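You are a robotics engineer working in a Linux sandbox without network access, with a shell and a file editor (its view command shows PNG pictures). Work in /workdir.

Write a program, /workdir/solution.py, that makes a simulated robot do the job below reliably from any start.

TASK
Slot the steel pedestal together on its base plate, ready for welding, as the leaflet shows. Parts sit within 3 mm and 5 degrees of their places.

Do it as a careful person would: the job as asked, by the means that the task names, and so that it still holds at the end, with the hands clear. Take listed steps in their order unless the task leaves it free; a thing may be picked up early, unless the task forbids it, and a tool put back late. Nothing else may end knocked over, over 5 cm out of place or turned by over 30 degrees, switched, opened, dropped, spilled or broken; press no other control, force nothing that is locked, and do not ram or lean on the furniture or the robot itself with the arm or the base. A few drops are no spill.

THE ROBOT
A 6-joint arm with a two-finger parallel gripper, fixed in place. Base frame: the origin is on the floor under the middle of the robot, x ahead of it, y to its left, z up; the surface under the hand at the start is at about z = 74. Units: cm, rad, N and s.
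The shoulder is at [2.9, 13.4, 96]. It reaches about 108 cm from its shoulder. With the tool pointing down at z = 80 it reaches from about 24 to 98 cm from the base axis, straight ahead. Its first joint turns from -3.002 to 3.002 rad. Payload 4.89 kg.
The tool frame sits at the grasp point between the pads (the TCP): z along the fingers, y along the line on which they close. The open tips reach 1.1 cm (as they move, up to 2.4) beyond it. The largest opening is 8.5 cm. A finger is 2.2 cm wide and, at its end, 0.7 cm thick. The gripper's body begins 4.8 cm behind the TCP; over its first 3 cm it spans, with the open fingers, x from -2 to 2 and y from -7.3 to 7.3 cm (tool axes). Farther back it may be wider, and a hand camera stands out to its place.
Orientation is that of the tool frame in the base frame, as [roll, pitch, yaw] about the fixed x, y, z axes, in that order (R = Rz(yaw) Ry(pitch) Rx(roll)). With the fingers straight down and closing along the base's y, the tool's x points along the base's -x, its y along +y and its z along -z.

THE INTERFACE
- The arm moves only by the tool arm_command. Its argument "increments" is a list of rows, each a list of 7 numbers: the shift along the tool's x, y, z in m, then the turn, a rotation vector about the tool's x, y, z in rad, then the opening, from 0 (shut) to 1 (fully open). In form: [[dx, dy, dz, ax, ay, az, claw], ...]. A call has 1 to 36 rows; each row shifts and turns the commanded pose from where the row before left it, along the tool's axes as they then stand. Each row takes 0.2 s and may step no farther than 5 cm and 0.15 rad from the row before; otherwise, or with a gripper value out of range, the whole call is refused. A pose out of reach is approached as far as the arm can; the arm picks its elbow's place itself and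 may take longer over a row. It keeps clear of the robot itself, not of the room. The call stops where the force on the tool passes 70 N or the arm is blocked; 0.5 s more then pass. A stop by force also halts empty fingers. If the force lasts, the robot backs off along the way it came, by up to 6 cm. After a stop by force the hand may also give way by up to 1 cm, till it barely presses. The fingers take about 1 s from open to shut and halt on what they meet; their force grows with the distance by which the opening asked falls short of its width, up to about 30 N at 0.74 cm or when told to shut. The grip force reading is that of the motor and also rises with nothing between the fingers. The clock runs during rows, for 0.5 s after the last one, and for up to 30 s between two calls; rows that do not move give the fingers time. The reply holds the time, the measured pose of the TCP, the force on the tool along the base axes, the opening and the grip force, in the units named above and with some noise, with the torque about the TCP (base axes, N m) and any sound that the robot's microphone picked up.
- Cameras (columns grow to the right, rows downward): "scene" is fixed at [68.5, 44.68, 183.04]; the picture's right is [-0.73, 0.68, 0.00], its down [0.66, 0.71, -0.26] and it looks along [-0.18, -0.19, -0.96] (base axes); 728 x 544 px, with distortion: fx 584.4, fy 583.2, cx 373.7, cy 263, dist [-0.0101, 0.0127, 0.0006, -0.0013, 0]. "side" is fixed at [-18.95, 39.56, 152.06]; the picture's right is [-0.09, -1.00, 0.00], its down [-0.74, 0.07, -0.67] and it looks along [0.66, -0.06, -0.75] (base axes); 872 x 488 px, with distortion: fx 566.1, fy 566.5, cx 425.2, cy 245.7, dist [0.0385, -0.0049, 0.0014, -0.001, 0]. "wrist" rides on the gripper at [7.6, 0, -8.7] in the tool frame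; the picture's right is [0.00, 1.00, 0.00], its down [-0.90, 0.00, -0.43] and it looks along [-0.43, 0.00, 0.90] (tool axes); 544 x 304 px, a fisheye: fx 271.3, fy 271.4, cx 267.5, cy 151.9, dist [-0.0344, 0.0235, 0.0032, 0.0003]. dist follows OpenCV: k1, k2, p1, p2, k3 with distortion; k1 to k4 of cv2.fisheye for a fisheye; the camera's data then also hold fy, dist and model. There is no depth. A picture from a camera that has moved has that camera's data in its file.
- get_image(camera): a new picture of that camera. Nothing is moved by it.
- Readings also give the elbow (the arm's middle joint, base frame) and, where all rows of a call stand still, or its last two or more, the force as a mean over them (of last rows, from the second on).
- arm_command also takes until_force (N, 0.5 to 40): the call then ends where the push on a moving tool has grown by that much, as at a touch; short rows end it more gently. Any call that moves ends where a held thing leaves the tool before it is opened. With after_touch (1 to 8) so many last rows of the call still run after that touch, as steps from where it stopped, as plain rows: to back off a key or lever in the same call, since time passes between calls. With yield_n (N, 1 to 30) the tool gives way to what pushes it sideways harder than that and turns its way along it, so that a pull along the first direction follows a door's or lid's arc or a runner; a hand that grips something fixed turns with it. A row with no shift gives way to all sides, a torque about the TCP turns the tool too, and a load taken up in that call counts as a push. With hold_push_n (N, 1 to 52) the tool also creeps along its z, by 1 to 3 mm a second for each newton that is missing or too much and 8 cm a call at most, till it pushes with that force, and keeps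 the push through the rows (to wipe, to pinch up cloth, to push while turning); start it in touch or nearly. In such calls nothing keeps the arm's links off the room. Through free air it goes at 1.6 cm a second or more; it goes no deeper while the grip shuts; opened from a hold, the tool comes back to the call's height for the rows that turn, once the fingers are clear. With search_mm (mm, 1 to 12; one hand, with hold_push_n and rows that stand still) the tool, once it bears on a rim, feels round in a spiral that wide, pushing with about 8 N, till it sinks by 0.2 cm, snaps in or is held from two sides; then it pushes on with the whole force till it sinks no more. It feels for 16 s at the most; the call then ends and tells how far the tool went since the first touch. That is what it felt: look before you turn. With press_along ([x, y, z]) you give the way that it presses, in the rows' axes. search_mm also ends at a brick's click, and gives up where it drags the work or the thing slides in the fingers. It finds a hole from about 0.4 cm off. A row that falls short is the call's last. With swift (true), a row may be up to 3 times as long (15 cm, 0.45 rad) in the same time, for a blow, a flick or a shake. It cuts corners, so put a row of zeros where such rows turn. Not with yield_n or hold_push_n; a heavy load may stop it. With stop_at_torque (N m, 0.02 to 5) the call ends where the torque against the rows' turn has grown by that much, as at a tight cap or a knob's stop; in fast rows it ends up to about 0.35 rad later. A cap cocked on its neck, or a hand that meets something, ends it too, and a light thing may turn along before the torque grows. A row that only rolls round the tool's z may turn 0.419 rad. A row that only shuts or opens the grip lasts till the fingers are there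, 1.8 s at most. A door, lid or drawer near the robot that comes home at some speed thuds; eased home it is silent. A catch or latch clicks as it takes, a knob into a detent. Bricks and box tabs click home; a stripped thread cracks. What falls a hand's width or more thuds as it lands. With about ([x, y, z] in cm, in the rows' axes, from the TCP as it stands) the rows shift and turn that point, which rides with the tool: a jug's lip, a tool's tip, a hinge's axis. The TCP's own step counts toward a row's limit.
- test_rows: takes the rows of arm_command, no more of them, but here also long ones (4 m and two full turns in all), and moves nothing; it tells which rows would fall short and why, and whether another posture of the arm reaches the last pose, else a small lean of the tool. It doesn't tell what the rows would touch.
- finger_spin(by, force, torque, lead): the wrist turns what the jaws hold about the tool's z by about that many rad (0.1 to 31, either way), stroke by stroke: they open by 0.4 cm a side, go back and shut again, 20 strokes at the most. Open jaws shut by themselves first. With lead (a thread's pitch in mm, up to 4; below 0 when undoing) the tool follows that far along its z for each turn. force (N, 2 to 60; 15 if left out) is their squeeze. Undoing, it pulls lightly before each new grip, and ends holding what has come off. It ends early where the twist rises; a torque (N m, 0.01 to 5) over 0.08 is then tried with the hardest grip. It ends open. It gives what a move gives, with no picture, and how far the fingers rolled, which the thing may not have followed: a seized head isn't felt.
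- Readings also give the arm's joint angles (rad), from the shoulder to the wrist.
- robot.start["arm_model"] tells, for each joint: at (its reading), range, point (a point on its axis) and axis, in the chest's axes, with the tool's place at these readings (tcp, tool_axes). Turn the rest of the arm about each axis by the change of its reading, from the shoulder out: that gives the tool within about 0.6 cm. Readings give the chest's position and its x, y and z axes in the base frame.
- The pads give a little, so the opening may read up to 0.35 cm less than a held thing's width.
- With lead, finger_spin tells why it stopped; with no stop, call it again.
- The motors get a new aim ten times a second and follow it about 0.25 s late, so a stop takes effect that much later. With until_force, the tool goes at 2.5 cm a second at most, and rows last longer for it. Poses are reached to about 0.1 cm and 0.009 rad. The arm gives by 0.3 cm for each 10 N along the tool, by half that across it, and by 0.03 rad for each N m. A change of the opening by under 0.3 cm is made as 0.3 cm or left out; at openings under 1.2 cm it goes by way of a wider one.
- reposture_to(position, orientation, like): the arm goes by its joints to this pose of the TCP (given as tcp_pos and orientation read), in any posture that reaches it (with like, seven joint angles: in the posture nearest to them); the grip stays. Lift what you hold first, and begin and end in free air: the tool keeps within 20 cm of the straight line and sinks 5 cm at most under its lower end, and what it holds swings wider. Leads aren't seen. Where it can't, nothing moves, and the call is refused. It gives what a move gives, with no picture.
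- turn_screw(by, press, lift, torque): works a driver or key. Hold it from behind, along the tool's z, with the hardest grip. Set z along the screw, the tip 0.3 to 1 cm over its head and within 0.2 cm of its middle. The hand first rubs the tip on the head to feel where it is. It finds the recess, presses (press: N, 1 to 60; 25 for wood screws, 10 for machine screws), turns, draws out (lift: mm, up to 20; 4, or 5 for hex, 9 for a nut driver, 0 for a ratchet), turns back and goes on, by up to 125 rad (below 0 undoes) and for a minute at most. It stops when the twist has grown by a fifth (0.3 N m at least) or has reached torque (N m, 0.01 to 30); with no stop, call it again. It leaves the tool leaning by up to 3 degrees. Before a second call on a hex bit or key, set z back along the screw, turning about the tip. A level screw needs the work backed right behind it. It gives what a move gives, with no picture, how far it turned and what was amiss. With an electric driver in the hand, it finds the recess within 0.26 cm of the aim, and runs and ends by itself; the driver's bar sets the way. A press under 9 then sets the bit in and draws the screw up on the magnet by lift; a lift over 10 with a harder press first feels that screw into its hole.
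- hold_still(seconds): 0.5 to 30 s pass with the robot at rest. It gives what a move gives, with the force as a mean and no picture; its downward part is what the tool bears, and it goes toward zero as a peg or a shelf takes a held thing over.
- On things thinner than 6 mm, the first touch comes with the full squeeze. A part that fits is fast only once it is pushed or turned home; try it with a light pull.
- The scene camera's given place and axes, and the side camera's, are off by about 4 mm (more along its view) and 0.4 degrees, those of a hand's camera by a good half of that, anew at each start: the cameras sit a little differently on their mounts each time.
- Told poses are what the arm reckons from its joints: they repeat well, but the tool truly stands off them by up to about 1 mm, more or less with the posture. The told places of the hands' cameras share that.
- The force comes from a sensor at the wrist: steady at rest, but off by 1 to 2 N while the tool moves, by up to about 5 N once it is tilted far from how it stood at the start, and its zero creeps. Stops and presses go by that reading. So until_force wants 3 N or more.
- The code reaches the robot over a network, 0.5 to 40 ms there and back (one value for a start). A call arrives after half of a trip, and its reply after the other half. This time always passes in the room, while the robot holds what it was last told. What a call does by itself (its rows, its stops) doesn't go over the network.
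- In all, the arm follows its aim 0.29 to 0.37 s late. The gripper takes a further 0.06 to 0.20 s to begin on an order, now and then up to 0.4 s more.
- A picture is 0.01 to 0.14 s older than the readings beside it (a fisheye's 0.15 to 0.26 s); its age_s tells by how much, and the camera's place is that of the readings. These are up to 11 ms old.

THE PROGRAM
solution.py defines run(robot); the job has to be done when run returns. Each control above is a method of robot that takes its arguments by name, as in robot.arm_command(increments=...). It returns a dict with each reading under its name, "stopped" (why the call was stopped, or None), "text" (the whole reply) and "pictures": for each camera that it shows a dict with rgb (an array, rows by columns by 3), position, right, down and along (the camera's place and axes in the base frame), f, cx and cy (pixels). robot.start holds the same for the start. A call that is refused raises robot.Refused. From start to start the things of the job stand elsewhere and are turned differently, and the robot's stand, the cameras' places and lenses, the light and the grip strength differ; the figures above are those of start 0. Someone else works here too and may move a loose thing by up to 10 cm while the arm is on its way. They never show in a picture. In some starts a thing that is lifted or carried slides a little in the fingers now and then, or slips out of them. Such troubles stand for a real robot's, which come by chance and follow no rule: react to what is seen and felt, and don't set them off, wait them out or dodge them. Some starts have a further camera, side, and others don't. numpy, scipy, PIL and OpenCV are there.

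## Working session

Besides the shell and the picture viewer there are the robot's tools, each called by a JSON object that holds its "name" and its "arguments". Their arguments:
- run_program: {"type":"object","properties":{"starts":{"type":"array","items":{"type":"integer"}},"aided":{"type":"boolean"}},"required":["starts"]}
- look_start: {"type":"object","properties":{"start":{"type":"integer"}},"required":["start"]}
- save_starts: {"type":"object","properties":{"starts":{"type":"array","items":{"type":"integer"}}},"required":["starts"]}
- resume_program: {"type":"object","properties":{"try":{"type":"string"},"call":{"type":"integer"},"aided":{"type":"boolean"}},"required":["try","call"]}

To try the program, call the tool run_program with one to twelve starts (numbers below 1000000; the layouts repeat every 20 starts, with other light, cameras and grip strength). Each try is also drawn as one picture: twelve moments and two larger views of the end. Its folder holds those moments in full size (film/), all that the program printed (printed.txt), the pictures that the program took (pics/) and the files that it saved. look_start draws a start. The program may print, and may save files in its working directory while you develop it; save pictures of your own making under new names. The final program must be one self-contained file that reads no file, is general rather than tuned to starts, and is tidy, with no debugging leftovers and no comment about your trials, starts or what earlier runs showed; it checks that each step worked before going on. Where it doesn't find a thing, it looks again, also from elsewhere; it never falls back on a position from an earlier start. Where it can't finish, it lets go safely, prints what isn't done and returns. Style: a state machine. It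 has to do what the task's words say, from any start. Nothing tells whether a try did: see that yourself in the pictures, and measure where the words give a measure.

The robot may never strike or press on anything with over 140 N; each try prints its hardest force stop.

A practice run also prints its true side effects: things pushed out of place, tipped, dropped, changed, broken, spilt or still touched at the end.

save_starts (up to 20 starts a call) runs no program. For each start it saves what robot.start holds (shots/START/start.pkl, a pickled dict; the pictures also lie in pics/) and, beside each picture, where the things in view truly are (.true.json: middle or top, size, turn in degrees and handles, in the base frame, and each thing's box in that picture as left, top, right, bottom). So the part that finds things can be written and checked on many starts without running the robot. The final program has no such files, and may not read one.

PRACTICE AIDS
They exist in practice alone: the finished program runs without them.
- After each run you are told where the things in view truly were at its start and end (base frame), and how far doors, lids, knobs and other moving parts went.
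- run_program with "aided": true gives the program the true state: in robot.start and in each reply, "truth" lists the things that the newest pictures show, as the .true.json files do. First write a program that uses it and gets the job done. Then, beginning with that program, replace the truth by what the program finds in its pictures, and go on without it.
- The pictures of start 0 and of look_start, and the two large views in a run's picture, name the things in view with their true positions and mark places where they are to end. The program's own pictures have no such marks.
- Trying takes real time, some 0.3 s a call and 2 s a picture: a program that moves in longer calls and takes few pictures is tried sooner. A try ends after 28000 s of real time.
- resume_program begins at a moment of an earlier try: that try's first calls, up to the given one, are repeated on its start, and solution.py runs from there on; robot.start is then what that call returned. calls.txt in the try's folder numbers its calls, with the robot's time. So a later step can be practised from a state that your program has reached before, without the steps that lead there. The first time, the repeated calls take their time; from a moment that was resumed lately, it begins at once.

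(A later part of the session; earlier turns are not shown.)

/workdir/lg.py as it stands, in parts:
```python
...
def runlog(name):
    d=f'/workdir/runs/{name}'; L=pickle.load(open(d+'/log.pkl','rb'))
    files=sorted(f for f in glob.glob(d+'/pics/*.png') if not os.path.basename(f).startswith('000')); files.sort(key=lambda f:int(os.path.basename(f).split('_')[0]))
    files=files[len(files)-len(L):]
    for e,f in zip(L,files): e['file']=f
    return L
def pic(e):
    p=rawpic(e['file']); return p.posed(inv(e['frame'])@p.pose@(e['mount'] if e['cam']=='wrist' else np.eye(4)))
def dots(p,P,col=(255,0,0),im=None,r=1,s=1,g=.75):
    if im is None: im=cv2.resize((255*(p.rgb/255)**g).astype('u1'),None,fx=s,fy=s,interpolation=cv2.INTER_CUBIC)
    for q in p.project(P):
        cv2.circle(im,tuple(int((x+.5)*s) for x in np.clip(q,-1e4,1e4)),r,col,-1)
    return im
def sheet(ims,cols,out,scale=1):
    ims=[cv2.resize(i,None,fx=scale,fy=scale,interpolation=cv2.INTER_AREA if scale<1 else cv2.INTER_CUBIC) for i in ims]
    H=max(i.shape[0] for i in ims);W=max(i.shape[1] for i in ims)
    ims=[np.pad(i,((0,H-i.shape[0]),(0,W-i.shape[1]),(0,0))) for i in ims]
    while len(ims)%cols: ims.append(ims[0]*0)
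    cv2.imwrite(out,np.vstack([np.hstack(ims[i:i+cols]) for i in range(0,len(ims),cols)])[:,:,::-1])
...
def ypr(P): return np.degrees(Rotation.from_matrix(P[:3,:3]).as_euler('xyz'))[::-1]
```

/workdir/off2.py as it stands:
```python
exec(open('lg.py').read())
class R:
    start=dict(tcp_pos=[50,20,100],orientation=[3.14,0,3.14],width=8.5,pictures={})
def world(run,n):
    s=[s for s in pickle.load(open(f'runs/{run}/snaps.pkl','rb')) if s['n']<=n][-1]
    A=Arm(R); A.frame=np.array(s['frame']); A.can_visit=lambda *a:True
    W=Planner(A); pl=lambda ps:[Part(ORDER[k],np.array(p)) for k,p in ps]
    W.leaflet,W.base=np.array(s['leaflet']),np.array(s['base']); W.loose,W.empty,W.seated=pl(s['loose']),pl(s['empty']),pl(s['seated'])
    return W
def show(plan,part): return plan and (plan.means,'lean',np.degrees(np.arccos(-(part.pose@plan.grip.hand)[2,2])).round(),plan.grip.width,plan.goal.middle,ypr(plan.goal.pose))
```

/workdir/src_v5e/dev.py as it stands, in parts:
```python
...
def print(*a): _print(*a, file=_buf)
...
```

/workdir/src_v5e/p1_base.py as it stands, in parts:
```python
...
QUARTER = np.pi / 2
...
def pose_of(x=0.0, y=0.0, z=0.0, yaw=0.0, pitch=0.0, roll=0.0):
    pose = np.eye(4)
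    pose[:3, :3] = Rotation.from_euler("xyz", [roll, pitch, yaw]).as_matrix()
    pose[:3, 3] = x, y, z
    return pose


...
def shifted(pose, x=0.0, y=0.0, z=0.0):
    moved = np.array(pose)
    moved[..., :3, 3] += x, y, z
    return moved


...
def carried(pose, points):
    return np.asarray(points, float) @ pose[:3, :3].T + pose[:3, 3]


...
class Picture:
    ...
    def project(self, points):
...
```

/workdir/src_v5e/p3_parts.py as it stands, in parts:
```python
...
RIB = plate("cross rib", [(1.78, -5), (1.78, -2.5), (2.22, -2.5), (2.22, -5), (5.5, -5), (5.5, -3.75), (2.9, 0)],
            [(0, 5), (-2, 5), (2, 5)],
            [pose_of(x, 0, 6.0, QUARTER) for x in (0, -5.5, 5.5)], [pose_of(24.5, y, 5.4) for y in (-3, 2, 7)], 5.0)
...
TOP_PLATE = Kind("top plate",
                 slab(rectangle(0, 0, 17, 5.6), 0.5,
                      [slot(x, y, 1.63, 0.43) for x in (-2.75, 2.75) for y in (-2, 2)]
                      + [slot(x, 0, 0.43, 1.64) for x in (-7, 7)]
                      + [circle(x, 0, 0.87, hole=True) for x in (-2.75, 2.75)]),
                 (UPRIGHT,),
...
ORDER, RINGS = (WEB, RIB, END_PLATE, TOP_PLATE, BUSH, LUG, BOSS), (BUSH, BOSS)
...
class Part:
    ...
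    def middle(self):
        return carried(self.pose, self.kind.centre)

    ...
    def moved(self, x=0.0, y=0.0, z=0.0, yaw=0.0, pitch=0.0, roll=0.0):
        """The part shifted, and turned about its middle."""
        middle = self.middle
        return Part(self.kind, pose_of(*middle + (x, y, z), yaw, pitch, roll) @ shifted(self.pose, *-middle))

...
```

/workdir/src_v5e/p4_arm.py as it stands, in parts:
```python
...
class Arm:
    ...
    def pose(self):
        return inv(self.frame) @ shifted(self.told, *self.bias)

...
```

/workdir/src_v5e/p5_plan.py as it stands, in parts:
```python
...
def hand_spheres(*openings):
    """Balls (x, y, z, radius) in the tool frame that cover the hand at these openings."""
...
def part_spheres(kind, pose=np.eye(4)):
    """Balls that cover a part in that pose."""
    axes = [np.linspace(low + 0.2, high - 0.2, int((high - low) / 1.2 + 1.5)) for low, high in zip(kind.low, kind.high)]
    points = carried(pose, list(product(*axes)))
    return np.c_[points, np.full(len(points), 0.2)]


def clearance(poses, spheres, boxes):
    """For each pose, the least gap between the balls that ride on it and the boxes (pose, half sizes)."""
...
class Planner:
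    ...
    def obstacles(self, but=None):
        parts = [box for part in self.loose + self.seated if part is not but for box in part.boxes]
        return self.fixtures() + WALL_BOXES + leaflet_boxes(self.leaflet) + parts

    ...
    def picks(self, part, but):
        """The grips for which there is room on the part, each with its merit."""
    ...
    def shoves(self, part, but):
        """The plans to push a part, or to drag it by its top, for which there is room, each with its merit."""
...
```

```bash
cd /workdir && sed -n 424,476p runs/045_start137/full.txt | cut -c1-230; cat q27.py | head -20
```

```text
   [499] t=1078.3 5 at [37.69, 4.0, 5.62] F [-0.1, -0.3, -0.2] M [0.05, 0.0, 0.0] w 1.29 | None
== carry cross rib call 501 t=1081.6 w=0.41
   [503] pic wrist tcp [-0.03, -0.03, 13.5] TRUE-exp [-0.14, -0.04, -0.01] at [-0.18, -0.11, 11.77] yaw 45.0 tilt 0
     fit_edges ([-0.001, 0.003, 0.0, 0.001], 0.89)
== insert cross rib call 503 t=1086.0 w=0.41
   [506] t=1091.9 5 at [-0.59, 0.68, 11.53] F [-0.6, -0.2, 0.8] M [0.01, -0.06, 0.02] w 0.41 | r 13: F
   [511] t=1100.8 5 at [0.02, 0.07, 8.97] F [-0.4, -0.7, 0.4] M [0.06, 0.01, 0.01] w 0.41 | r 17: F
   [512] t=1102.4 14 at [0.04, 0.05, 8.96] F [-0.5, 0.2, 1.5] M [0.01, -0.01, 0.02] w 0.41 | r 5: F
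   [517] t=1116.2 5 at [-0.03, 0.01, 7.14] F [0.0, -0.3, -0.4] M [-0.04, 0.02, 0.02] w 0.41 | None
   [518] t=1117.8 5 at [-0.02, 0.04, 6.46] F [-0.5, -0.3, 0.1] M [0.07, -0.08, 0.01] w 0.41 | r 6: F
     PROBE cross rib True off [-0.02, 0.01, 1.24] touches 2 slide 1.24
== release cross rib call 518 t=1117.8 w=0.41
   [519] t=1119.5  at [-0.02, 0.04, 6.46] F [-0.1, -0.2, -0.3] M [0.05, -0.02, 0.0] w 1.29 | None
   [520] t=1121.0  at [-0.03, 0.03, 10.46] F [0.0, -0.3, -0.6] M [0.04, 0.01, 0.0] w 1.29 | None
== inspect  call 520 t=1121.0 w=1.29
   [522] pic wrist tcp [-0.01, 0.03, 14.44] TRUE-exp [-0.11, -0.18, 0.67] at [-0.11, -0.18, 4.17] yaw 45.0 tilt 4
     fit_edges ([-0.013, 0.27, 0.0, 0.006, 0.0, 0.0], 0.86)
     plan ('end plate [-23.0, -5.0, 3.45] ypr [0.0, 0.0, 0.0]', ('', 'pick', '[-23.0, -5.0, 5.6] lean 0 twist -70', 'w', 0.4, 'tips', [0.0, 0.0, -3.2], 'to', 'end plate [-7.77, 0.0, 3.05] ypr [-90.0, 0.0, 0.0]', '[-7.8, -0.0, 5.2]
== approach end plate call 523 t=1122.4 w=1.29
   [525] pic wrist tcp [-22.99, -4.96, 10.1] TRUE-exp [-0.08, -0.09, -0.08] at [-23.08, -5.09, 3.37] yaw -45.0 tilt 0
     fit_edges ([0.007, -0.045, 0.0, 0.002, -0.0, 0.0], 1.0)
== grasp end plate call 525 t=1127.2 w=1.87
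   [527] t=1130.9 5 at [-23.0, -4.96, 5.61] F [0.0, -0.1, 0.2] M [0.03, 0.01, 0.03] w 1.87 | None
== carry end plate call 529 t=1134.1 w=0.41
   [531] pic wrist tcp [-7.73, 0.01, 13.43] TRUE-exp [-0.08, 0.01, -0.03] at [-7.82, 0.02, 11.27] yaw -135.0 tilt 0
     fit_edges ([0.017, 0.011, 0.0, 0.001], 0.94)
== insert end plate call 531 t=1138.5 w=0.41
   [534] t=1144.2 5 at [-8.43, -0.64, 11.62] F [-0.2, -0.1, 0.5] M [0.04, -0.03, 0.0] w 0.41 | r 12: F
     PROBE end plate False off [-0.66, -0.64, 6.44] touches 0 slide 6.44
   [536] t=1148.8 4 at [-8.43, -0.59, 8.96] F [0.0, -0.1, -0.1] M [0.01, 0.01, 0.01] w 1.29 | None
trouble: the part is not between the fingers
== recover end plate call 537 t=1150.5 w=0.0
== examine  call 539 t=1153.6 w=0.99 lead 1.00 [-8.4, -0.6, 0.7]
   [541] pic wrist tcp [-10.2, -1.98, 14.67] 
   [543] pic wrist tcp [-8.48, -2.83, 14.69] 
   [545] pic wrist tcp [-6.68, -2.01, 14.67] 
     find ('end plate', [-8.4, -0.6, 0.7], 'end plate [-10.1, 1.76, 3.95] ypr [3.6, -0.0, 0.0]', 'TRUE-exp [1.81, -14.81, -1.08] at [-8.29, -13.06, 2.87] yaw 47.0 tilt 180')
     plan ('end plate [-10.1, 1.76, 3.95] ypr [3.6, -0.0, 0.0]', ('', 'pick', '[-10.1, 1.8, 6.1] lean 0 twist -89', 'w', 0.4, 'tips', [0.0, 0.0, -3.2], 'to', 'end plate [-7.77, 0.0, 3.05] ypr [-90.0, 0.0, 0.0]', '[-7.8, -0.0, 5.2]
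== approach end plate call 546 t=1161.6 w=8.47
   [548] pic wrist tcp [-10.08, 1.77, 10.67] TRUE-exp [1.81, -14.81, -1.08] at [-8.29, -13.06, 2.87] yaw 47.0 tilt 180
     fit_edges ([-0.026, -0.156, 0.0, -0.066, -0.0, 0.0], 0.86)
== grasp end plate call 548 t=1178.0 w=1.97
   [550] t=1181.7 5 at [-10.1, 1.79, 6.12] F [-0.4, -0.3, 0.3] M [0.04, -0.05, -0.01] w 1.97 | None
== carry end plate call 552 t=1185.1 w=0.41
   [554] pic wrist tcp [-7.76, 0.08, 13.77] TRUE-exp [-6.63, -13.0, -11.44] at [-14.38, -12.92, 0.17] yaw 43.0 tilt 90
     fit_edges ([-0.006, 0.008, 0.0, -0.001], 0.86)
== insert end plate call 554 t=1189.5 w=0.41
   [556] t=1192.6 5 at [-8.24, -0.51, 13.56] F [2.8, -0.5, -5.0] M [-0.08, -0.48, 0.3] w 0.41 | r 5: F
     PROBE end plate False off [-0.47, -0.5, 8.35] touches 0 slide 8.35
   [558] t=1197.1 4 at [-8.36, -0.58, 10.85] F [-0.2, -0.4, 0.2] M [0.05, -0.01, 0.01] w 1.29 | None
trouble: the part is not between the fingers
== recover end plate call 559 t=1198.6 w=0.0
== examine  call 561 t=1201.8 w=0.99 lead 1.00 [-8.4, -0.6, 0.7]
exec(open('ev_find.py').read().split("if __name__")[0])
ims=[]
for run,n0 in [(a.split(':')[0],int(a.split(':')[1])) for a in sys.argv[1:]]:
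    c=[c for c in cases(run) if c[1]==n0][0]; _,_,ns,name,place,_=c; kind=[k for k in ORDER if k.name==name][0]
    E=[e for e in runlog(run) if e['n'] in ns]; P=[pic(e) for e in E]; place=np.array(place,float)
    J=Job.__new__(Job); J.world=world(run,n0); J.view=lambda *a:P
    f=J.find(kind,place); print(run,n0,name,place,f and (f.middle,ypr(f.pose),f.bottom,[round(measure([p],f,ON_THE_LEVEL)[1],2) for p in P]))
    q=f.middle if f else place
    for p in P:
        im=dots(p,carried(f.pose,kind.outline(f.pose)[:,:3]) if f else [q],s=2,r=1); c=(p.project(q)*2).astype(int); im=np.pad(im,((150,150),(150,150),(0,0))); ims.append(im[c[1]:c[1]+300,c[0]:c[0]+300])
sheet(ims,6,'v/a.png')
```

```bash
cd /workdir && grep -n "PROBE\|== inspect" -A1 runs/045_start137/full.txt | grep "PROBE\|pic wrist" | head -12 | cut -c1-170; sed -n 86,118p runs/045_start137/full.txt | cut -c1-170
```

```text
95:     PROBE long web False off [0.69, 0.59, 3.84] touches 0 slide 3.84
110:     PROBE long web True off [0.33, -0.04, 0.37] touches 7 slide 0.37
115-   [132] pic wrist tcp [0.14, 1.94, 13.56] TRUE-exp [-5.84, 0.01, 0.67] at [-5.84, 2.01, 3.97] yaw -45.0 tilt 5
129:     PROBE long web True off [-0.02, 0.03, 0.02] touches 1 slide 0.02
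134-   [155] pic wrist tcp [-0.01, -2.03, 13.22] TRUE-exp [-0.11, -0.02, -0.03] at [-0.11, -2.02, 3.27] yaw -45.0 tilt 0
274:     PROBE cross rib True off [0.02, -0.01, 0.0] touches 1 slide 0.0
279-   [333] pic wrist tcp [5.5, -0.03, 13.23] TRUE-exp [-0.09, 0.11, -0.03] at [5.41, 0.11, 3.47] yaw -135.0 tilt 0
295:     PROBE cross rib True off [0.01, -0.0, 0.86] touches 2 slide 0.86
300-   [357] pic wrist tcp [-5.46, 0.01, 14.08] TRUE-exp [-0.05, -0.11, 0.67] at [-5.55, -0.11, 4.17] yaw 45.0 tilt 3
434:     PROBE cross rib True off [-0.02, 0.01, 1.24] touches 2 slide 1.24
439-   [522] pic wrist tcp [-0.01, 0.03, 14.44] TRUE-exp [-0.11, -0.18, 0.67] at [-0.11, -0.18, 4.17] yaw 45.0 tilt 4
452:     PROBE end plate False off [-0.66, -0.64, 6.44] touches 0 slide 6.44
NOTE injected drop of long web at row 4/13
   [88] t=169.4  at [-14.0, 2.07, 9.42] F [-0.5, 0.2, 0.2] M [0.01, -0.07, 0.0] w 0.41 | r 1: the held thing left the tool
trouble: stopped in row 1: the held thing left the tool
== recover long web call 88 t=169.4 w=0.41
== carry long web call 89 t=171.3 w=0.41
   [91] pic wrist tcp [-0.03, 2.06, 9.29] TRUE-exp [-6.19, 0.02, -2.92] at [-6.19, 2.08, 4.47] yaw -45.0 tilt 1
     fit_edges ([-0.016, 0.03, -0.0, -0.001], 0.98)
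== insert long web call 91 t=175.8 w=0.41
   [96] t=182.3 5 at [0.67, 2.59, 9.04] F [-0.3, -0.1, -1.7] M [-0.02, -0.1, -0.03] w 0.41 | r 5: F
     PROBE long web False off [0.69, 0.59, 3.84] touches 0 slide 3.84
   [98] t=186.9 4 at [0.66, 2.55, 6.34] F [-0.2, 0.1, 0.5] M [-0.01, -0.01, 0.02] w 1.29 | None
== carry long web call 100 t=190.6 w=0.41
   [102] pic wrist tcp [-0.05, 1.94, 9.19] TRUE-exp [-6.16, -0.0, -0.22] at [-6.19, 1.94, 7.07] yaw -45.0 tilt 0
     fit_edges ([0.003, 0.009, -0.0, -0.0], 0.99)
== insert long web call 102 t=192.1 w=0.41
   [107] t=201.1 5 at [0.55, 2.66, 6.33] F [-0.5, -0.2, -1.8] M [-0.06, -0.17, 0.0] w 0.41 | r 17: F
   [110] t=205.1 5 at [-0.04, 2.02, 6.31] F [-0.2, -0.1, -2.0] M [-0.09, -0.14, 0.0] w 0.41 | r 4: F
   [115] t=212.2 5 at [0.03, 1.94, 6.31] F [-0.3, 0.4, -2.0] M [-0.13, -0.12, -0.01] w 0.41 | r 9: F
   [118] t=217.2 5 at [-0.14, 1.92, 6.33] F [-0.4, -0.1, -2.1] M [-0.09, -0.16, 0.0] w 0.41 | r 9: F
   [120] t=221.5 5 at [0.56, 2.62, 6.33] F [-0.4, -0.2, -1.7] M [-0.04, -0.16, -0.01] w 0.41 | r 10: F
   [122] t=225.3 5 at [0.06, 2.08, 6.25] F [-0.4, 0.1, -1.6] M [-0.11, -0.11, 0.01] w 0.41 | r 9: F
   [125] t=230.3 5 at [-0.14, 2.18, 6.35] F [0.1, -0.1, -1.7] M [-0.08, -0.08, -0.01] w 0.41 | r 9: F
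   [127] t=234.2 5 at [0.13, 1.94, 6.22] F [-0.4, -0.2, -2.3] M [-0.06, -0.17, 0.0] w 0.41 | r 9: F
   [128] t=236.6 14 at [0.31, 1.96, 5.57] F [2.2, -0.6, -1.1] M [-0.07, -0.12, -0.06] w 0.41 | r 9: F
     PROBE long web True off [0.33, -0.04, 0.37] touches 7 slide 0.37
== release long web call 128 t=236.6 w=0.41
   [129] t=238.1  at [0.15, 1.98, 5.56] F [-0.4, 0.0, 0.2] M [0.0, -0.04, 0.0] w 1.29 | None
   [130] t=239.6  at [0.15, 1.91, 9.54] F [-0.6, 0.0, -0.5] M [-0.01, -0.09, -0.02] w 1.29 | None
== inspect  call 130 t=239.6 w=1.29
   [132] pic wrist tcp [0.14, 1.94, 13.56] TRUE-exp [-5.84, 0.01, 0.67] at [-5.84, 2.01, 3.97] yaw -45.0 tilt 5
     fit_edges ([-0.104, -0.002, 0.0, 0.001, 0.0, 0.0], 0.59)
     plan ('long web [-28.0, 7.0, 3.7] ypr [0.0, 0.0, 0.0]', ('', 'pick', '[-28.0, 7.0, 5.6] lean 0 twist -69', 'w', 0.4, 'tips', [0.0, 0.0, -3.2], 'to', 'long web [0.0, 
== approach long web call 133 t=241.0 w=1.29
```

```bash
cd /workdir && for n in 140 142 143 144; do python3 sm.py 045_start$n | cut -c1-140 | tail -12; done
```

```text
  193   found cross rib [31.55, -9.22, 3.1] [179.9, -0.0, 90.0] err [-0.2, -0.06, 0.03] tilt 90
  194   plan scoop lean 90 w 0.4 to [5.5, -0.0, 3.5] roll 0.0
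  312 NOTE injected drop of top plate at row 4/19
  320   found top plate [19.88, -11.53, 2.09] [-0.0, -9.8, 0.4] err [-0.13, -0.01, 0.04] tilt 10
  321   plan  lean 10 w 5.6 to [0.0, 0.0, 6.25] roll 0.0
  367 NOTE injected drop of wide bush at row 8/27
  394   found wide bush [28.69, 16.5, 1.22] [9.1, 0.0, 90.0] err [-0.02, -0.05, 0.11] tilt 90
  395   plan  lean 45 w 2.5 to [24.5, 4.5, 2.65] roll 0.0
  411   found wide bush [24.53, 4.48, 2.65] [3.8, 0.0, 0.0] err [-0.1, -0.05, -0.02] tilt 0
  412   plan  lean 0 w 2.5 to [-2.75, 0.0, 6.85] roll 0.0
  438 NOTE injected drop of lifting lug at row 14/18
  644 NOTE search aborted
  318   plan  lean 0 w 5 to [26.5, -12.8, 3.1] roll 90.0
  334   found cross rib [26.61, -12.82, 3.1] [-0.0, 0.0, 90.0] err [-0.08, 0.01, -0.02] tilt 90
  335   plan scoop lean 90 w 0.4 to [0.0, -0.0, 3.5] roll 0.0
  370 NOTE injected drop of cross rib at row 13/24
  378   found cross rib [-1.19, 12.64, 0.57] [-112.2, -5.3, 93.4] err [-0.06, -0.06, 0.0] tilt 94
  379   plan shove lean 0 w 0 to [0.94, 14.76, 0.57] roll 93.4
  395   found cross rib [-0.75, 13.03, 0.2] [-110.3, -0.0, 90.0] err [-0.08, -0.03, -0.02] tilt 90
  396   plan  lean 0 w 5 to [26.5, -9.2, 3.1] roll 90.0
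  412   found cross rib [26.45, -9.16, 3.1] [-179.8, -0.0, 90.0] err [-0.06, 0.02, -0.02] tilt 90
  413   plan scoop lean 90 w 0.4 to [-5.5, -0.0, 3.5] roll 0.0
  429 NOTE injected drop of cross rib at row 18/22
  623 NOTE search aborted
  564   plan  lean 15 w 5.6 to [0.03, -0.02, 6.25] roll 0.0
  570    [623] t=1353.5  at [1.78, -9.12, 3.39] F [-1.3, 1.7, 1.3] M [-0.25, -0.18, -0.05] w 0.0
  571 trouble: the part is not between the fingers
  577   found top plate [0.05, -8.14, 0.96] [0.0, -0.1, 14.8] err [0.06, -0.02, -0.08] tilt 15
  578   plan  lean 15 w 5.6 to [0.03, -0.02, 6.25] roll 0.0
  585 trouble: the part is not between the fingers
  591   found top plate [0.07, -7.07, 0.96] [1.9, -0.0, 14.9] err [0.04, 0.04, -0.08] tilt 15
  592   NO PLAN
  608   found wide bush [6.17, -13.2, 1.22] [-122.7, 0.0, 90.0] err [-0.05, 0.02, -0.04] tilt 90
  609   NO PLAN
  625   found wide bush [-28.0, -1.47, 2.62] [-91.0, 0.0, 90.0] err [0.04, -0.1, -0.04] tilt 90
  626   NO PLAN
##### 045_start144 w1 w1(sl0.34) r1 r1 | scans 8 exam 13 base [] maxF 11.9 left ['cross rib', 'end plate', 'end plate', 'top plate', 'w
  122 NOTE injected drop of cross rib at row 7/18
  130   found cross rib [16.34, -1.17, 1.28] [-150.2, 12.8, 97.7] err [-0.03, -0.06, -0.01] tilt 97
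  131   plan  lean 15 w 5 to [31.5, -9.2, 3.1] roll 90.0
  147   found cross rib [31.44, -9.08, 3.1] [-179.7, 0.0, 90.0] err [-0.14, -0.07, -0.03] tilt 90
  148   plan scoop lean 90 w 0.4 to [5.5, -0.0, 3.5] roll 0.0
  164 NOTE injected drop of cross rib at row 8/17
  172   found cross rib [12.69, -2.09, 0.91] [-90.0, 0.0, 71.7] err [-0.06, -0.13, 0.06] tilt 72
  173   NO PLAN
  174   plan  lean 0 w 0.4 to [5.5, -0.0, 3.5] roll 0.0
  182   found cross rib [24.52, 2.48, 2.85] [-0.2, 0.0, -0.0] err [-0.08, -0.39, 0.02] tilt 6
  183   plan  lean 0 w 0.4 to [5.5, -0.0, 3.5] roll 0.0
```

```bash
cd /workdir && sed -n 438,470p runs/045_start140/full.txt | grep -v "pic wrist" | cut -c1-200; grep "find (" runs/045_start140/full.txt | tail -22 | grep -n "at \[-8\.\|at \[-[789]" | cut -c1-150 | head -8; echo; sed -n 429,450p runs/045_start142/full.txt | grep -v "pic wrist" | cut -c1-200; python3 - <<'EOF'
import pickle,numpy as np
exec(open('off2.py').read())
for run,n in (('045_start140',0),('045_start142',0)):
    L=runlog(run); i=[i for i,e in enumerate(L) if e['state']=='carry'][-1]; print(run,[e['n'] for e in L[i:i+5]])
EOF
```

```text
NOTE injected drop of lifting lug at row 14/18
   [464] t=927.4  at [-6.97, -0.0, 12.95] F [0.3, 1.2, 0.0] M [-0.16, 0.04, -0.01] w 0.0 | r 1: the held thing left the tool
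trouble: stopped in row 1: the held thing left the tool
== recover lifting lug call 464 t=927.4 w=0.0
== examine  call 466 t=930.7 w=1.0 lead 1.00 [-7.0, -0.0, 0.7]
     find ('lifting lug', [-7.0, -0.0, 0.7], None, 'TRUE-exp [-1.77, -1.41, 4.13] at [-8.74, -1.41, 2.93] yaw -124.0 tilt 11')
== examine  call 472 t=938.2 w=8.48 lead 1.00 [-24.0, -11.5, 0.9]
     find ('lifting lug', [-24.0, -11.5, 0.9], None, 'TRUE-exp [-8.15, -0.01, 3.83] at [-32.15, -11.51, 2.83] yaw -45.0 tilt 0')
== scan  call 478 t=953.6 w=8.48 lead 0.62 [0.0, 0.0, 3.5]
     sightings ('lifting lug', [(0.68, [-5.0, -5.0], 0.0), (0.58, [0.0, -4.0], 0.0), (0.42, [5.0, -3.0], 0.0), (0.42, [5.0, -5.0], 0.0), (0.37, [9.0, 5.0], 0.0)])
== examine  call 480 t=963.3 w=8.48 lead 0.68 [-5.0, -4.6, 3.5]
     find ('lifting lug', [-5.0, -4.6, 3.5], None, 'TRUE-exp [-3.79, 3.24, 1.33] at [-8.74, -1.41, 2.93] yaw -124.0 tilt 11')
== scan  call 486 t=971.0 w=8.48 lead 0.62 [0.0, 0.0, 6.2]
     sightings ('lifting lug', [(0.6, [-4.0, -5.0], 0.0), (0.53, [0.0, -5.0], 0.0), (0.43, [5.0, -4.0], 0.0), (0.4, [5.0, -5.0], 0.0), (0.39, [9.0, 6.0], 0.0)])
== scan  call 488 t=977.6 w=8.48 lead 0.62 [2.0, 5.0, 0.7]
     sightings ('lifting lug', [(0.38, [12.0, 4.0], 0.0), (0.35, [-10.0, 5.0], 1.6), (0.34, [10.0, 6.0], 1.6), (0.31, [-10.0, -7.0], 0.0), (0.23, [-8.0, 6.0], 0.0)])
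== scan  call 490 t=983.8 w=8.48 lead 0.60 [-20.0, 5.0, 0.7]
     sightings ('lifting lug', [(0.46, [-10.0, -5.0], 1.6), (0.4, [-10.0, 10.0], 0.0), (0.39, [-10.0, 5.0], 1.6), (0.38, [-30.0, 11.0], 0.0), (0.36, [-30.0, 12.0], 0.0)])
== scan  call 492 t=989.5 w=8.48 lead 0.60 [2.0, -13.0, 0.7]
1:     find ('lifting lug', [0.2, -4.5, 3.5], None, 'TRUE-exp [-8.89, 3.09, 1.33] at [-8.74, -1.41, 2.93] yaw -124.0 tilt 11')
2:     find ('lifting lug', [32.9, -10.8, 5.4], None, 'TRUE-exp [-41.64, 9.34, -0.57] at [-8.74, -1.41, 2.93] yaw -124.0 tilt 11')
3:     find ('lifting lug', [24.4, -12.0, 0.7], None, 'TRUE-exp [-33.19, 10.54, 4.13] at [-8.74, -1.41, 2.93] yaw -124.0 tilt 11')
4:     find ('lifting lug', [0.2, -5.2, 6.2], None, 'TRUE-exp [-8.89, 3.84, -1.37] at [-8.74, -1.41, 2.93] yaw -124.0 tilt 11')
5:     find ('lifting lug', [25.2, -12.4, 2.9], None, 'TRUE-exp [-33.89, 10.94, 1.93] at [-8.74, -1.41, 2.93] yaw -124.0 tilt 11')
6:     find ('lifting lug', [24.5, -10.8, 5.4], None, 'TRUE-exp [-33.24, 9.34, -0.57] at [-8.74, -1.41, 2.93] yaw -124.0 tilt 11')
8:     find ('lifting lug', [36.1, -12.4, 0.7], None, 'TRUE-exp [-44.84, 10.99, 4.13] at [-8.74, -1.41, 2.93] yaw -124.0 tilt 11')
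9:     find ('lifting lug', [-10.0, -4.8, 0.7], None, 'TRUE-exp [1.21, 3.34, 4.13] at [-8.74, -1.41, 2.93] yaw -124.0 tilt 11')

NOTE injected drop of cross rib at row 18/22
   [445] t=1012.6  at [-5.51, 0.04, 13.43] F [-0.3, 0.6, 0.0] M [-0.1, -0.05, -0.02] w 0.0 | r 1: the held thing left the tool
trouble: stopped in row 1: the held thing left the tool
== recover cross rib call 445 t=1012.6 w=0.0
== examine  call 447 t=1016.0 w=1.0 lead 1.00 [-5.5, 0.0, 0.7]
     find ('cross rib', [-5.5, 0.0, 0.7], None, 'TRUE-exp [5.46, 0.02, 5.28] at [-0.05, 0.06, 3.48] yaw 45.0 tilt 0')
== examine  call 453 t=1023.7 w=8.53 lead 1.00 [26.5, -11.9, 2.9]
     find ('cross rib', [26.5, -11.9, 2.9], None, 'TRUE-exp [-21.0, 11.92, 3.08] at [5.46, 0.06, 3.48] yaw 45.0 tilt 0')
== scan  call 459 t=1049.7 w=8.53 lead 0.63 [0.0, 0.0, 3.5]
     sightings ('cross rib', [(0.58, [0.0, -3.0], 0.0), (0.52, [5.0, -3.0], 0.0), (0.42, [0.0, 0.0], 0.0), (0.41, [0.0, -1.0], 0.0), (0.39, [-0.0, -7.0], 0.0)])
== scan  call 461 t=1062.5 w=8.53 lead 0.62 [0.0, 0.0, 6.2]
     sightings ('cross rib', [(0.58, [0.0, -4.0], 0.0), (0.56, [0.0, -5.0], 0.0), (0.51, [5.0, -4.0], 0.0), (0.49, [5.0, -5.0], 0.0), (0.4, [0.0, -2.0], 0.0)])
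== scan  call 463 t=1064.5 w=8.53 lead 0.62 [2.0, 5.0, 0.7]
045_start140 [443, 452, 455, 468, 470]
045_start142 [359, 370, 373, 385, 387]
```

```bash
cd /workdir && cat > q37.py <<'EOF'
exec(open('off2.py').read())
ims=[]
for run,ns,q in (('045_start140',(468,470,472),(-8.7,-1.4,3)),('045_start142',(449,451,453),(-5.5,-5.9,4.5))):
    for e in runlog(run):
        if e['n'] in ns:
            p=pic(e); im=dots(p,[q],s=2,r=2); c=(p.project(q)*2).astype(int); im=np.pad(im,((180,180),(180,180),(0,0))); ims.append(im[c[1]+30:c[1]+330,c[0]:c[0]+360])
sheet(ims,3,'v/a.png')
EOF
python3 q37.py; sed -n 182,230p runs/045_start144/full.txt | grep "plan\|find\|trouble" | cut -c1-200 | tail -8; grep -n "injected\|force on the tool pass\|70 N\|stopped in row" runs/045_start143/full.txt | cut -c1-150 | tail -8
```

```text
     find ('cross rib', [24.5, 2.0, 0.4], 'cross rib [24.52, 2.48, 2.85] ypr [-0.2, 0.0, -0.0]', 'TRUE-exp [-0.08, -0.39, 0.02] at [24.44, 2.09, 2.87] yaw -45.0 tilt 6')
     plan ('cross rib [24.52, 2.48, 2.85] ypr [-0.2, 0.0, -0.0]', ('', 'pick', '[24.5, 2.5, 4.5] lean 0 twist 64', 'w', 0.4, 'tips', [0.0, 0.0, -3.2], 'to', 'cross rib [5.5, -0.0, 3.5] ypr [90.0, 0.0,
     plan ('cross rib [12.69, -2.09, 0.91] ypr [-90.0, 0.0, 71.7]', None)
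     plan ('cross rib [24.5, 7.0, 2.9] ypr [0.0, 0.0, 0.0]', ('', 'pick', '[24.5, 7.0, 4.6] lean 0 twist 66', 'w', 0.4, 'tips', [0.0, 0.0, -3.2], 'to', 'cross rib [0.0, -0.0, 3.5] ypr [90.0, 0.0, 0.0]
     plan ('cross rib [12.69, -2.09, 0.91] ypr [-90.0, 0.0, 71.7]', None)
272:NOTE injected drop of cross rib at row 4/22
274:trouble: stopped in row 1: the held thing left the tool
315:NOTE injected drop of cross rib at row 5/21
317:trouble: stopped in row 1: the held thing left the tool
414:trouble: stopped in row 13: the held thing left the tool; the commanded pose is now the measured one
473:NOTE injected drop of top plate at row 14/19
475:trouble: stopped in row 1: the held thing left the tool
570:   [623] t=1353.5  at [1.78, -9.12, 3.39] F [-1.3, 1.7, 1.3] M [-0.25, -0.18, -0.05] w 0.0 | r 1: the force on the tool passed its limit at 70 N (
```

View /workdir/v/a.png

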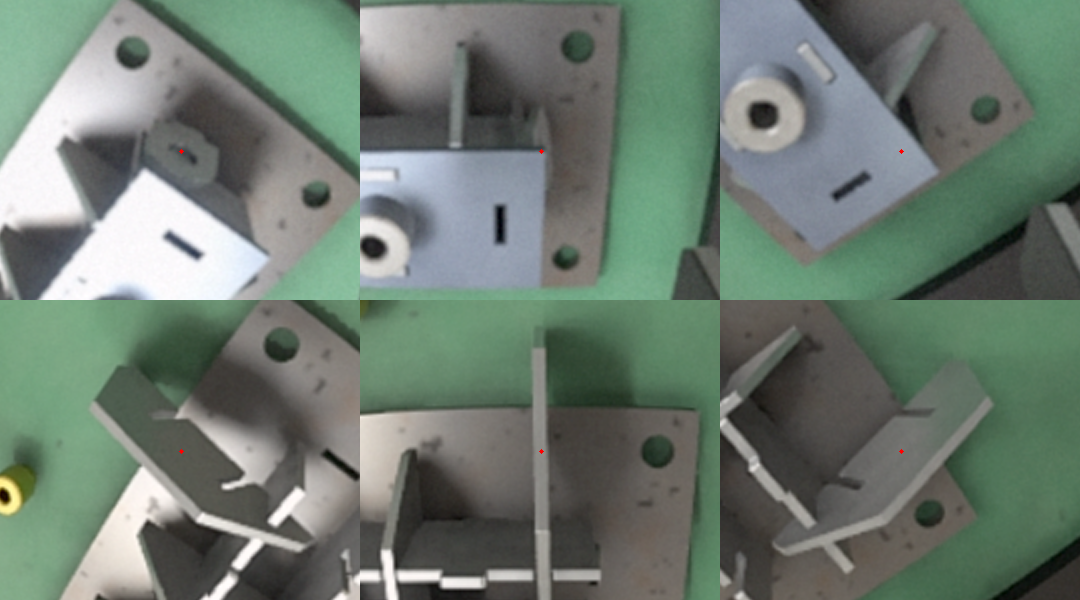

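```bash
cd /workdir && sed -n 475,592p runs/045_start143/full.txt | grep -v "pic wrist\|fit_edges\|== appr\|== rec\|== exam" | cut -c1-215 | head -60
```

```text
trouble: stopped in row 1: the held thing left the tool
     find ('top plate', [1.7, -3.0, 0.7], None, 'TRUE-exp [-1.7, -5.39, 0.43] at [0.04, -8.37, 0.88] yaw -45.0 tilt 14')
     find ('top plate', [29.5, -11.1, 2.4], None, 'TRUE-exp [-29.48, 2.69, -1.27] at [0.04, -8.37, 0.88] yaw -45.0 tilt 14')
== scan  call 555 t=1161.6 w=8.48 lead 0.64 [0.0, 0.0, 3.5]
     sightings ('top plate', [(0.28, [-2.0, 2.0], 0.0), (0.28, [2.0, 2.0], 0.0), (0.27, [0.0, 1.0], 0.0), (0.26, [-4.0, 2.0], 0.0), (0.23, [4.0, 2.0], 0.0)])
== scan  call 557 t=1193.7 w=8.48 lead 0.63 [0.0, 0.0, 6.2]
     sightings ('top plate', [(0.27, [4.0, 0.0], 0.0), (0.27, [-4.0, 0.0], 0.0), (0.26, [4.0, -1.0], 0.0), (0.26, [-4.0, -1.0], 0.0), (0.26, [1.0, -1.0], 0.0)])
== scan  call 559 t=1195.9 w=8.48 lead 0.62 [2.0, 5.0, 0.7]
     sightings ('top plate', [])
== scan  call 561 t=1202.7 w=8.48 lead 0.62 [2.0, -13.0, 0.7]
     sightings ('top plate', [(0.37, [0.0, -8.0], 0.0), (0.17, [15.0, -20.0], 0.0), (0.16, [11.0, -20.0], 0.0), (0.16, [12.0, -20.0], 0.0), (0.16, [-2.0, -20.0], 0.0)])
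== scan  call 563 t=1209.2 w=8.48 lead 0.57 [-20.0, 5.0, 0.7]
     sightings ('top plate', [(0.16, [-12.0, 3.0], 0.0)])
== scan  call 565 t=1212.9 w=8.48 lead 0.57 [24.0, 5.0, 0.7]
     sightings ('top plate', [(0.2, [23.0, -1.0], 0.0), (0.2, [24.0, 4.0], 0.0), (0.19, [23.0, 4.0], 0.0), (0.19, [27.0, 4.0], 0.0), (0.18, [25.0, 4.0], 0.0)])
== scan  call 567 t=1217.6 w=8.48 lead 0.57 [24.5, 2.0, 5.4]
     sightings ('top plate', [(0.2, [32.0, 7.0], 0.0), (0.18, [23.0, -2.0], 0.0), (0.18, [24.0, 2.0], 0.0), (0.17, [35.0, 2.0], 0.0), (0.16, [30.0, 5.0], 0.0)])
== scan  call 569 t=1220.2 w=8.48 lead 0.57 [-20.0, -13.0, 0.7]
     sightings ('top plate', [(0.2, [-30.0, -20.0], 0.0), (0.2, [-24.0, -20.0], 0.0), (0.19, [-26.0, -20.0], 0.0), (0.18, [-27.0, -20.0], 0.0), (0.18, [-20.0, -20.0], 0.0)])
== scan  call 571 t=1225.3 w=8.48 lead 0.57 [2.0, 21.0, 0.7]
     sightings ('top plate', [])
== scan  call 573 t=1229.9 w=8.48 lead 0.57 [24.0, -13.0, 0.7]
     sightings ('top plate', [(0.25, [32.0, -20.0], 0.0), (0.24, [27.0, -20.0], 0.0), (0.23, [33.0, -0.0], 0.0), (0.22, [29.0, -20.0], 0.0), (0.22, [34.0, -0.0], 0.0)])
== scan  call 575 t=1234.5 w=8.48 lead 0.55 [29.5, -11.0, 2.9]
     sightings ('top plate', [(0.24, [38.0, -2.0], 0.0), (0.24, [33.0, -20.0], 0.0), (0.24, [29.0, -20.0], 0.0), (0.23, [27.0, -20.0], 0.0), (0.23, [32.0, -20.0], 0.0)])
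== scan  call 577 t=1236.8 w=8.48 lead 0.55 [-28.0, 0.0, 6.4]
     sightings ('top plate', [(0.17, [-28.0, 2.0], 0.0), (0.15, [-16.0, 2.0], 0.0)])
== scan  call 579 t=1243.1 w=8.48 lead 0.54 [-20.0, 21.0, 0.7]
     sightings ('top plate', [])
== scan  call 581 t=1246.6 w=8.48 lead 0.54 [24.0, 21.0, 0.7]
     sightings ('top plate', [])
== scan  call 583 t=1251.4 w=8.48 lead 0.51 [-40.0, 5.0, 0.7]
     sightings ('top plate', [])
== scan  call 585 t=1257.7 w=8.48 lead 0.51 [-40.0, -13.0, 0.7]
     sightings ('top plate', [(0.21, [-30.0, -20.0], 0.0), (0.21, [-31.0, -20.0], 0.0), (0.19, [-33.0, -20.0], 0.0), (0.19, [-37.0, -20.0], 0.0), (0.15, [-27.0, -0.0], 0.0)])
== scan  call 587 t=1260.7 w=8.48 lead 0.50 [46.0, 5.0, 0.7]
     sightings ('top plate', [(0.18, [56.0, 2.0], 0.0), (0.17, [56.0, -2.0], 0.0), (0.17, [56.0, 0.0], 0.0), (0.16, [56.0, -1.0], 0.0), (0.16, [56.0, 3.0], 0.0)])
== scan  call 589 t=1268.5 w=8.48 lead 0.50 [46.0, -13.0, 0.7]
     sightings ('top plate', [(0.23, [33.0, -20.0], 0.0), (0.21, [36.0, -20.0], 0.0), (0.21, [57.0, -15.0], 0.0), (0.21, [37.0, -20.0], 0.0), (0.2, [39.0, -20.0], 0.0)])
== scan  call 591 t=1271.6 w=8.48 lead 0.49 [-40.0, 21.0, 0.7]
     sightings ('top plate', [])
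== scan  call 593 t=1279.9 w=8.48 lead 0.48 [46.0, 21.0, 0.7]
     sightings ('top plate', [(0.17, [56.0, 18.0], 0.0), (0.16, [56.0, 16.0], 0.0), (0.16, [55.0, 34.0], 0.0), (0.15, [56.0, 11.0], 0.0)])
== scan  call 595 t=1287.6 w=8.48 lead 0.44 [0.0, 0.0, 3.5]
     sightings ('top plate', [(0.27, [1.0, 0.0], 0.0), (0.24, [-1.0, 1.0], 0.0), (0.23, [1.0, -4.0], 0.0), (0.23, [-3.0, 1.0], 0.0), (0.22, [3.0, 1.0], 0.0)])
== scan  call 597 t=1293.4 w=8.48 lead 0.43 [0.0, 0.0, 6.2]
     sightings ('top plate', [(0.34, [1.0, 1.0], 0.0), (0.27, [-4.0, 1.0], 0.0), (0.25, [4.0, 1.0], 0.0), (0.24, [-1.0, 1.0], 0.0), (0.24, [4.0, -1.0], 0.0)])
== scan  call 599 t=1295.6 w=8.48 lead 0.42 [2.0, 5.0, 0.7]
     sightings ('top plate', [])
== scan  call 601 t=1302.4 w=8.48 lead 0.42 [2.0, -13.0, 0.7]
     sightings ('top plate', [(0.46, [0.0, -8.0], 0.0), (0.24, [-6.0, -8.0], 0.0), (0.19, [6.0, -8.0], 0.0), (0.17, [0.0, -11.0], 0.0), (0.17, [-4.0, -8.0], 0.0)])
     find ('top plate', [0.1, -8.5, 0.7], 'top plate [0.03, -8.39, 0.95] ypr [-0.1, -0.2, 14.7]', 'TRUE-exp [0.01, 0.02, -0.08] at [0.04, -8.37, 0.88] yaw -45.0 tilt 14')
     plan ('top plate [0.03, -8.39, 0.95] ypr [-0.1, -0.2, 14.7]', ('', 'pick', '[1.7, -8.8, 2.6] lean 15 twist 74', 'w', 5.6, 'tips', [1.7, 0.0, -0.48], 'to', 'top plate [0.03, -0.02, 6.25] ypr [-0.0, 0.0, 0.0]', '
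== grasp top plate call 612 t=1338.6 w=6.6
   [618] t=1347.7 5 at [1.75, -8.84, 2.64] F [-1.3, 1.5, 2.7] M [-0.23, -0.11, -0.04] w 6.6 | r 13: F
   [623] t=1353.5  at [1.78, -9.12, 3.39] F [-1.3, 1.7, 1.3] M [-0.25, -0.18, -0.05] w 0.0 | r 1: the force on the tool passed its limit at 70 N (the readings are from after the stop)
trouble: the part is not between the fingers
     find ('top plate', [1.8, -9.1, 0.7], 'top plate [0.05, -8.14, 0.96] ypr [0.0, -0.1, 14.8]', 'TRUE-exp [0.06, -0.02, -0.08] at [0.11, -8.16, 0.88] yaw -45.0 tilt 15')
     plan ('top plate [0.05, -8.14, 0.96] ypr [0.0, -0.1, 14.8]', ('', 'pick', '[3.8, -8.6, 2.6] lean 15 twist 71', 'w', 5.6, 'tips', [3.8, 0.0, -0.48], 'to', 'top plate [0.03, -0.02, 6.25] ypr [-0.0, 0.0, 0.0]', '[
== grasp top plate call 634 t=1385.8 w=6.6
```

```bash
cd /workdir && cat > q32.py <<'EOF'
exec(open('off2.py').read())
for run,n,K in (('045_start144',290,RIB),('045_start143',650,TOP_PLATE)):
  self=W=world(run,n)
  print([(p.kind.name[-4:],np.round(p.middle[:2],1).tolist()) for p in W.loose if p.kind in RINGS]); print(W.leaflet[:3,3],ypr(W.leaflet))
  part=[p for p in W.loose if p.kind is K][0]; print(part.middle,ypr(part.pose),part.bottom)
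  for m,p in W.shoves(part,part): print(round(m,2),p.means,p.goal.middle,len(W.picks(p.goal,part)))
  points, shut = carried(part.pose, part.kind.edges[:, :3]), hand_spheres(0)
  yaw = np.arctan2(part.pose[1, 0], part.pose[0, 0])
  for quarter, skew, distance in product(range(4), (0,), (3, 8, 16)):
    track = pose_of(*part.middle[:2], 0, yaw + quarter * QUARTER + skew)
    shift, goal = distance * track[:3, 0], part.moved(*distance * track[:3, 0])
    way = np.array([shifted(part.pose, *share * shift + (0, 0, 0.3)) for share in np.linspace(0, 1, 9)])
    room = clearance(way, part_spheres(part.kind), self.obstacles(part))
    print(shift.round(1),room.round(2))
EOF
python3 q32.py
```

```text
[('bush', [-28.0, -1.6]), ('boss', [0.0, -14.0]), ('boss', [37.5, 22.1]), ('boss', [47.9, -13.5]), ('bush', [34.6, -20.2])]
[-12.439  12.378  -0.032] [-5.991  0.     0.   ]
[12.688 -2.09   0.911] [-90.028   0.029  71.748] -0.0647726998718059
-0.88 drag [12.686 -5.09   0.911] 0
-0.98 drag [12.685 -7.09   0.911] 0
-1.14 drag [ 12.684 -10.09    0.911] 0
-1.34 drag [ 12.682 -14.09    0.911] 0
-0.88 drag [12.688 -5.09   0.911] 0
-0.98 drag [12.688 -7.09   0.911] 0
-1.14 drag [ 12.688 -10.09    0.911] 0
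-1.34 drag [ 12.688 -14.09    0.911] 0
-2.14 shove [11.518 -4.853  0.911] 0
-0.22 shove [13.855 -4.854  0.911] 0
-0.32 shove [14.633 -6.697  0.911] 0
-0.89 shove [14.839 -4.182  0.911] 0
-0.26 shove [14.779  0.061  0.911] 0
-0.88 drag [12.689  0.91   0.911] 0
-0.98 drag [12.69   2.91   0.911] 0
-1.13 drag [12.692  5.91   0.911] 0
-1.33 drag [12.694  9.91   0.911] 0
-1.92 drag [12.695 13.91   0.911] 0
-0.88 drag [12.688  0.91   0.911] 0
-0.98 drag [12.688  2.91   0.911] 0
-1.13 drag [12.688  5.91   0.911] 0
-1.33 drag [12.688  9.91   0.911] 0
-1.92 drag [12.688 13.91   0.911] 0
-0.15 shove [13.857  0.672  0.911] 0
-0.25 shove [14.637  2.514  0.911] 0
-2.23 shove [11.521  0.673  0.911] 0
[-0. -3. -0.] [0.29 0.29 0.29 0.29 0.29 0.29 0.29 0.29 0.29]
[-0. -8. -0.] [0.29 0.29 0.29 0.29 0.29 0.29 0.29 0.29 0.29]
[ -0. -16.  -0.] [0.29 0.29 0.29 0.29 0.29 0.29 0.29 0.29 0.29]
[ 3. -0. -0.] [ 0.29  0.29  0.29  0.29  0.29  0.29  0.18 -0.2  -0.57]
[ 8. -0. -0.] [ 0.29  0.29  0.29 -0.57 -1.11 -1.11 -1.11 -1.11 -1.11]
[16. -0. -0.] [ 0.29  0.29 -1.11 -1.11 -1.11 -1.11 -1.11 -1.11 -1.11]
[0. 3. 0.] [0.29 0.29 0.29 0.29 0.29 0.29 0.29 0.29 0.29]
[0. 8. 0.] [0.29 0.29 0.29 0.29 0.29 0.29 0.29 0.29 0.29]
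[ 0. 16.  0.] [0.29 0.29 0.29 0.29 0.29 0.29 0.29 0.29 0.29]
[-3.  0.  0.] [ 0.29  0.17  0.01  0.01  0.01 -0.3  -0.35 -0.35 -0.35]
[-8.  0.  0.] [ 0.29  0.01 -0.35 -0.35 -0.71 -0.71 -0.71 -0.71 -0.71]
[-16.   0.   0.] [ 0.29 -0.35 -0.71 -0.71 -0.71 -0.71 -0.71 -0.71 -0.71]
[('boss', [23.2, 22.4]), ('boss', [44.9, -11.9]), ('boss', [36.0, 17.5]), ('bush', [49.2, 15.5]), ('boss', [40.3, 18.1])]
[-2.004 18.577 -0.022] [4.975 0.    0.   ]
[ 0.073 -7.067  0.956] [ 1.914 -0.046 14.915] -0.012835113916497942
-0.78 shove [ 3.072 -6.967  0.956] 0
-1.98 drag [ 5.071 -6.9    0.956] 0
-2.16 drag [ 8.069 -6.8    0.956] 0
-1.21 drag [ 3.073 -7.067  0.956] 0
-1.49 drag [ 5.073 -7.067  0.956] 0
-1.69 drag [ 8.073 -7.067  0.956] 0
-1.56 drag [ 2.874 -8.142  0.956] 0
-1.66 drag [ 4.741 -8.859  0.956] 0
-1.81 drag [ 7.542 -9.935  0.956] 0
-0.91 shove [ 2.796 -5.807  0.956] 0
-1.05 shove [ 4.611 -4.967  0.956] 0
-1.35 shove [ 2.091 -4.846  0.956] 0
-1.33 shove [-2.147 -5.05   0.956] 0
-1.43 drag [-2.925 -7.167  0.956] 0
-1.37 drag [-4.924 -7.234  0.956] 0
-1.42 drag [-7.922 -7.334  0.956] 0
-1.46 drag [-2.927 -7.067  0.956] 0
-1.4 drag [-4.927 -7.067  0.956] 0
-1.45 drag [-7.927 -7.067  0.956] 0
-0.78 shove [-2.727 -5.992  0.956] 0
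-0.94 shove [-4.594 -5.275  0.956] 0
-1.59 drag [-2.649 -8.327  0.956] 0
-1.92 drag [-4.464 -9.167  0.956] 0
-1.82 drag [ -7.187 -10.427   0.956] 0
-1.97 drag [-1.944 -9.288  0.956] 0
-2.11 drag [ -3.288 -10.768   0.956] 0
-2.22 drag [ -5.305 -12.989   0.956] 0
-2.42 drag [ -7.995 -15.95    0.956] 0
-1.38 drag [  0.174 -10.065   0.956] 0
-1.44 drag [  0.241 -12.064   0.956] 0
-1.42 drag [  0.341 -15.063   0.956] 0
-1.21 drag [  0.073 -10.067   0.956] 0
-1.31 drag [  0.073 -12.067   0.956] 0
-1.45 drag [  0.073 -15.067   0.956] 0
-1.56 drag [-1.002 -9.868  0.956] 0
-1.66 drag [ -1.719 -11.735   0.956] 0
-1.94 drag [ -2.794 -14.536   0.956] 0
-1.56 drag [ 1.333 -9.79   0.956] 0
-1.66 drag [  2.173 -11.605   0.956] 0
-1.81 drag [  3.433 -14.327   0.956] 0
-2.05 drag [ 2.294 -9.084  0.956] 0
-2.38 drag [  3.775 -10.429   0.956] 0
-2.23 drag [  5.995 -12.446   0.956] 0
-2.44 drag [  8.956 -15.135   0.956] 0
[3.  0.1 0. ] [-0.36 -0.31 -0.35 -0.3  -0.25 -0.32 -0.24 -0.19 -0.26]
[8.  0.3 0. ] [-0.36 -0.2  -0.39 -0.26 -0.08 -0.18 -0.37 -0.24 -0.32]
[16.   0.5  0. ] [-0.36 -0.39 -0.08 -0.37 -0.32 -1.05 -1.06 -1.06 -1.06]
[-0.1  3.   0. ] [-0.36 -0.38 -0.37 -0.35 -0.39 -0.4  -0.4  -0.56 -0.66]
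[-0.3  8.   0. ] [-0.36 -0.36 -0.4  -0.66 -0.67 -0.67 -0.67 -0.67 -0.67]
[-0.5 16.   0. ] [-0.36 -0.4  -0.67 -0.67 -0.67 -0.67 -0.67 -0.67 -0.67]
[-3.  -0.1  0. ] [-0.36 -0.39 -0.37 -0.38 -0.33 -0.37 -0.32 -0.27 -0.31]
[-8.  -0.3  0. ] [-0.36 -0.26 -0.3  -0.31 -0.12 -0.12 -0.29 -0.33 -0.23]
[-16.   -0.5   0. ] [-0.36 -0.3  -0.12 -0.29 -0.23 -0.83 -1.07 -1.07 -1.07]
[ 0.1 -3.   0. ] [-0.36 -0.37 -0.38 -0.04  0.21  0.33  0.33  0.33  0.33]
[ 0.3 -8.   0. ] [-0.36 -0.17  0.33  0.33  0.33  0.33  0.33  0.33  0.33]
[  0.5 -16.    0. ] [-0.36  0.33  0.33  0.33  0.33  0.33  0.33  0.33  0.33]
```

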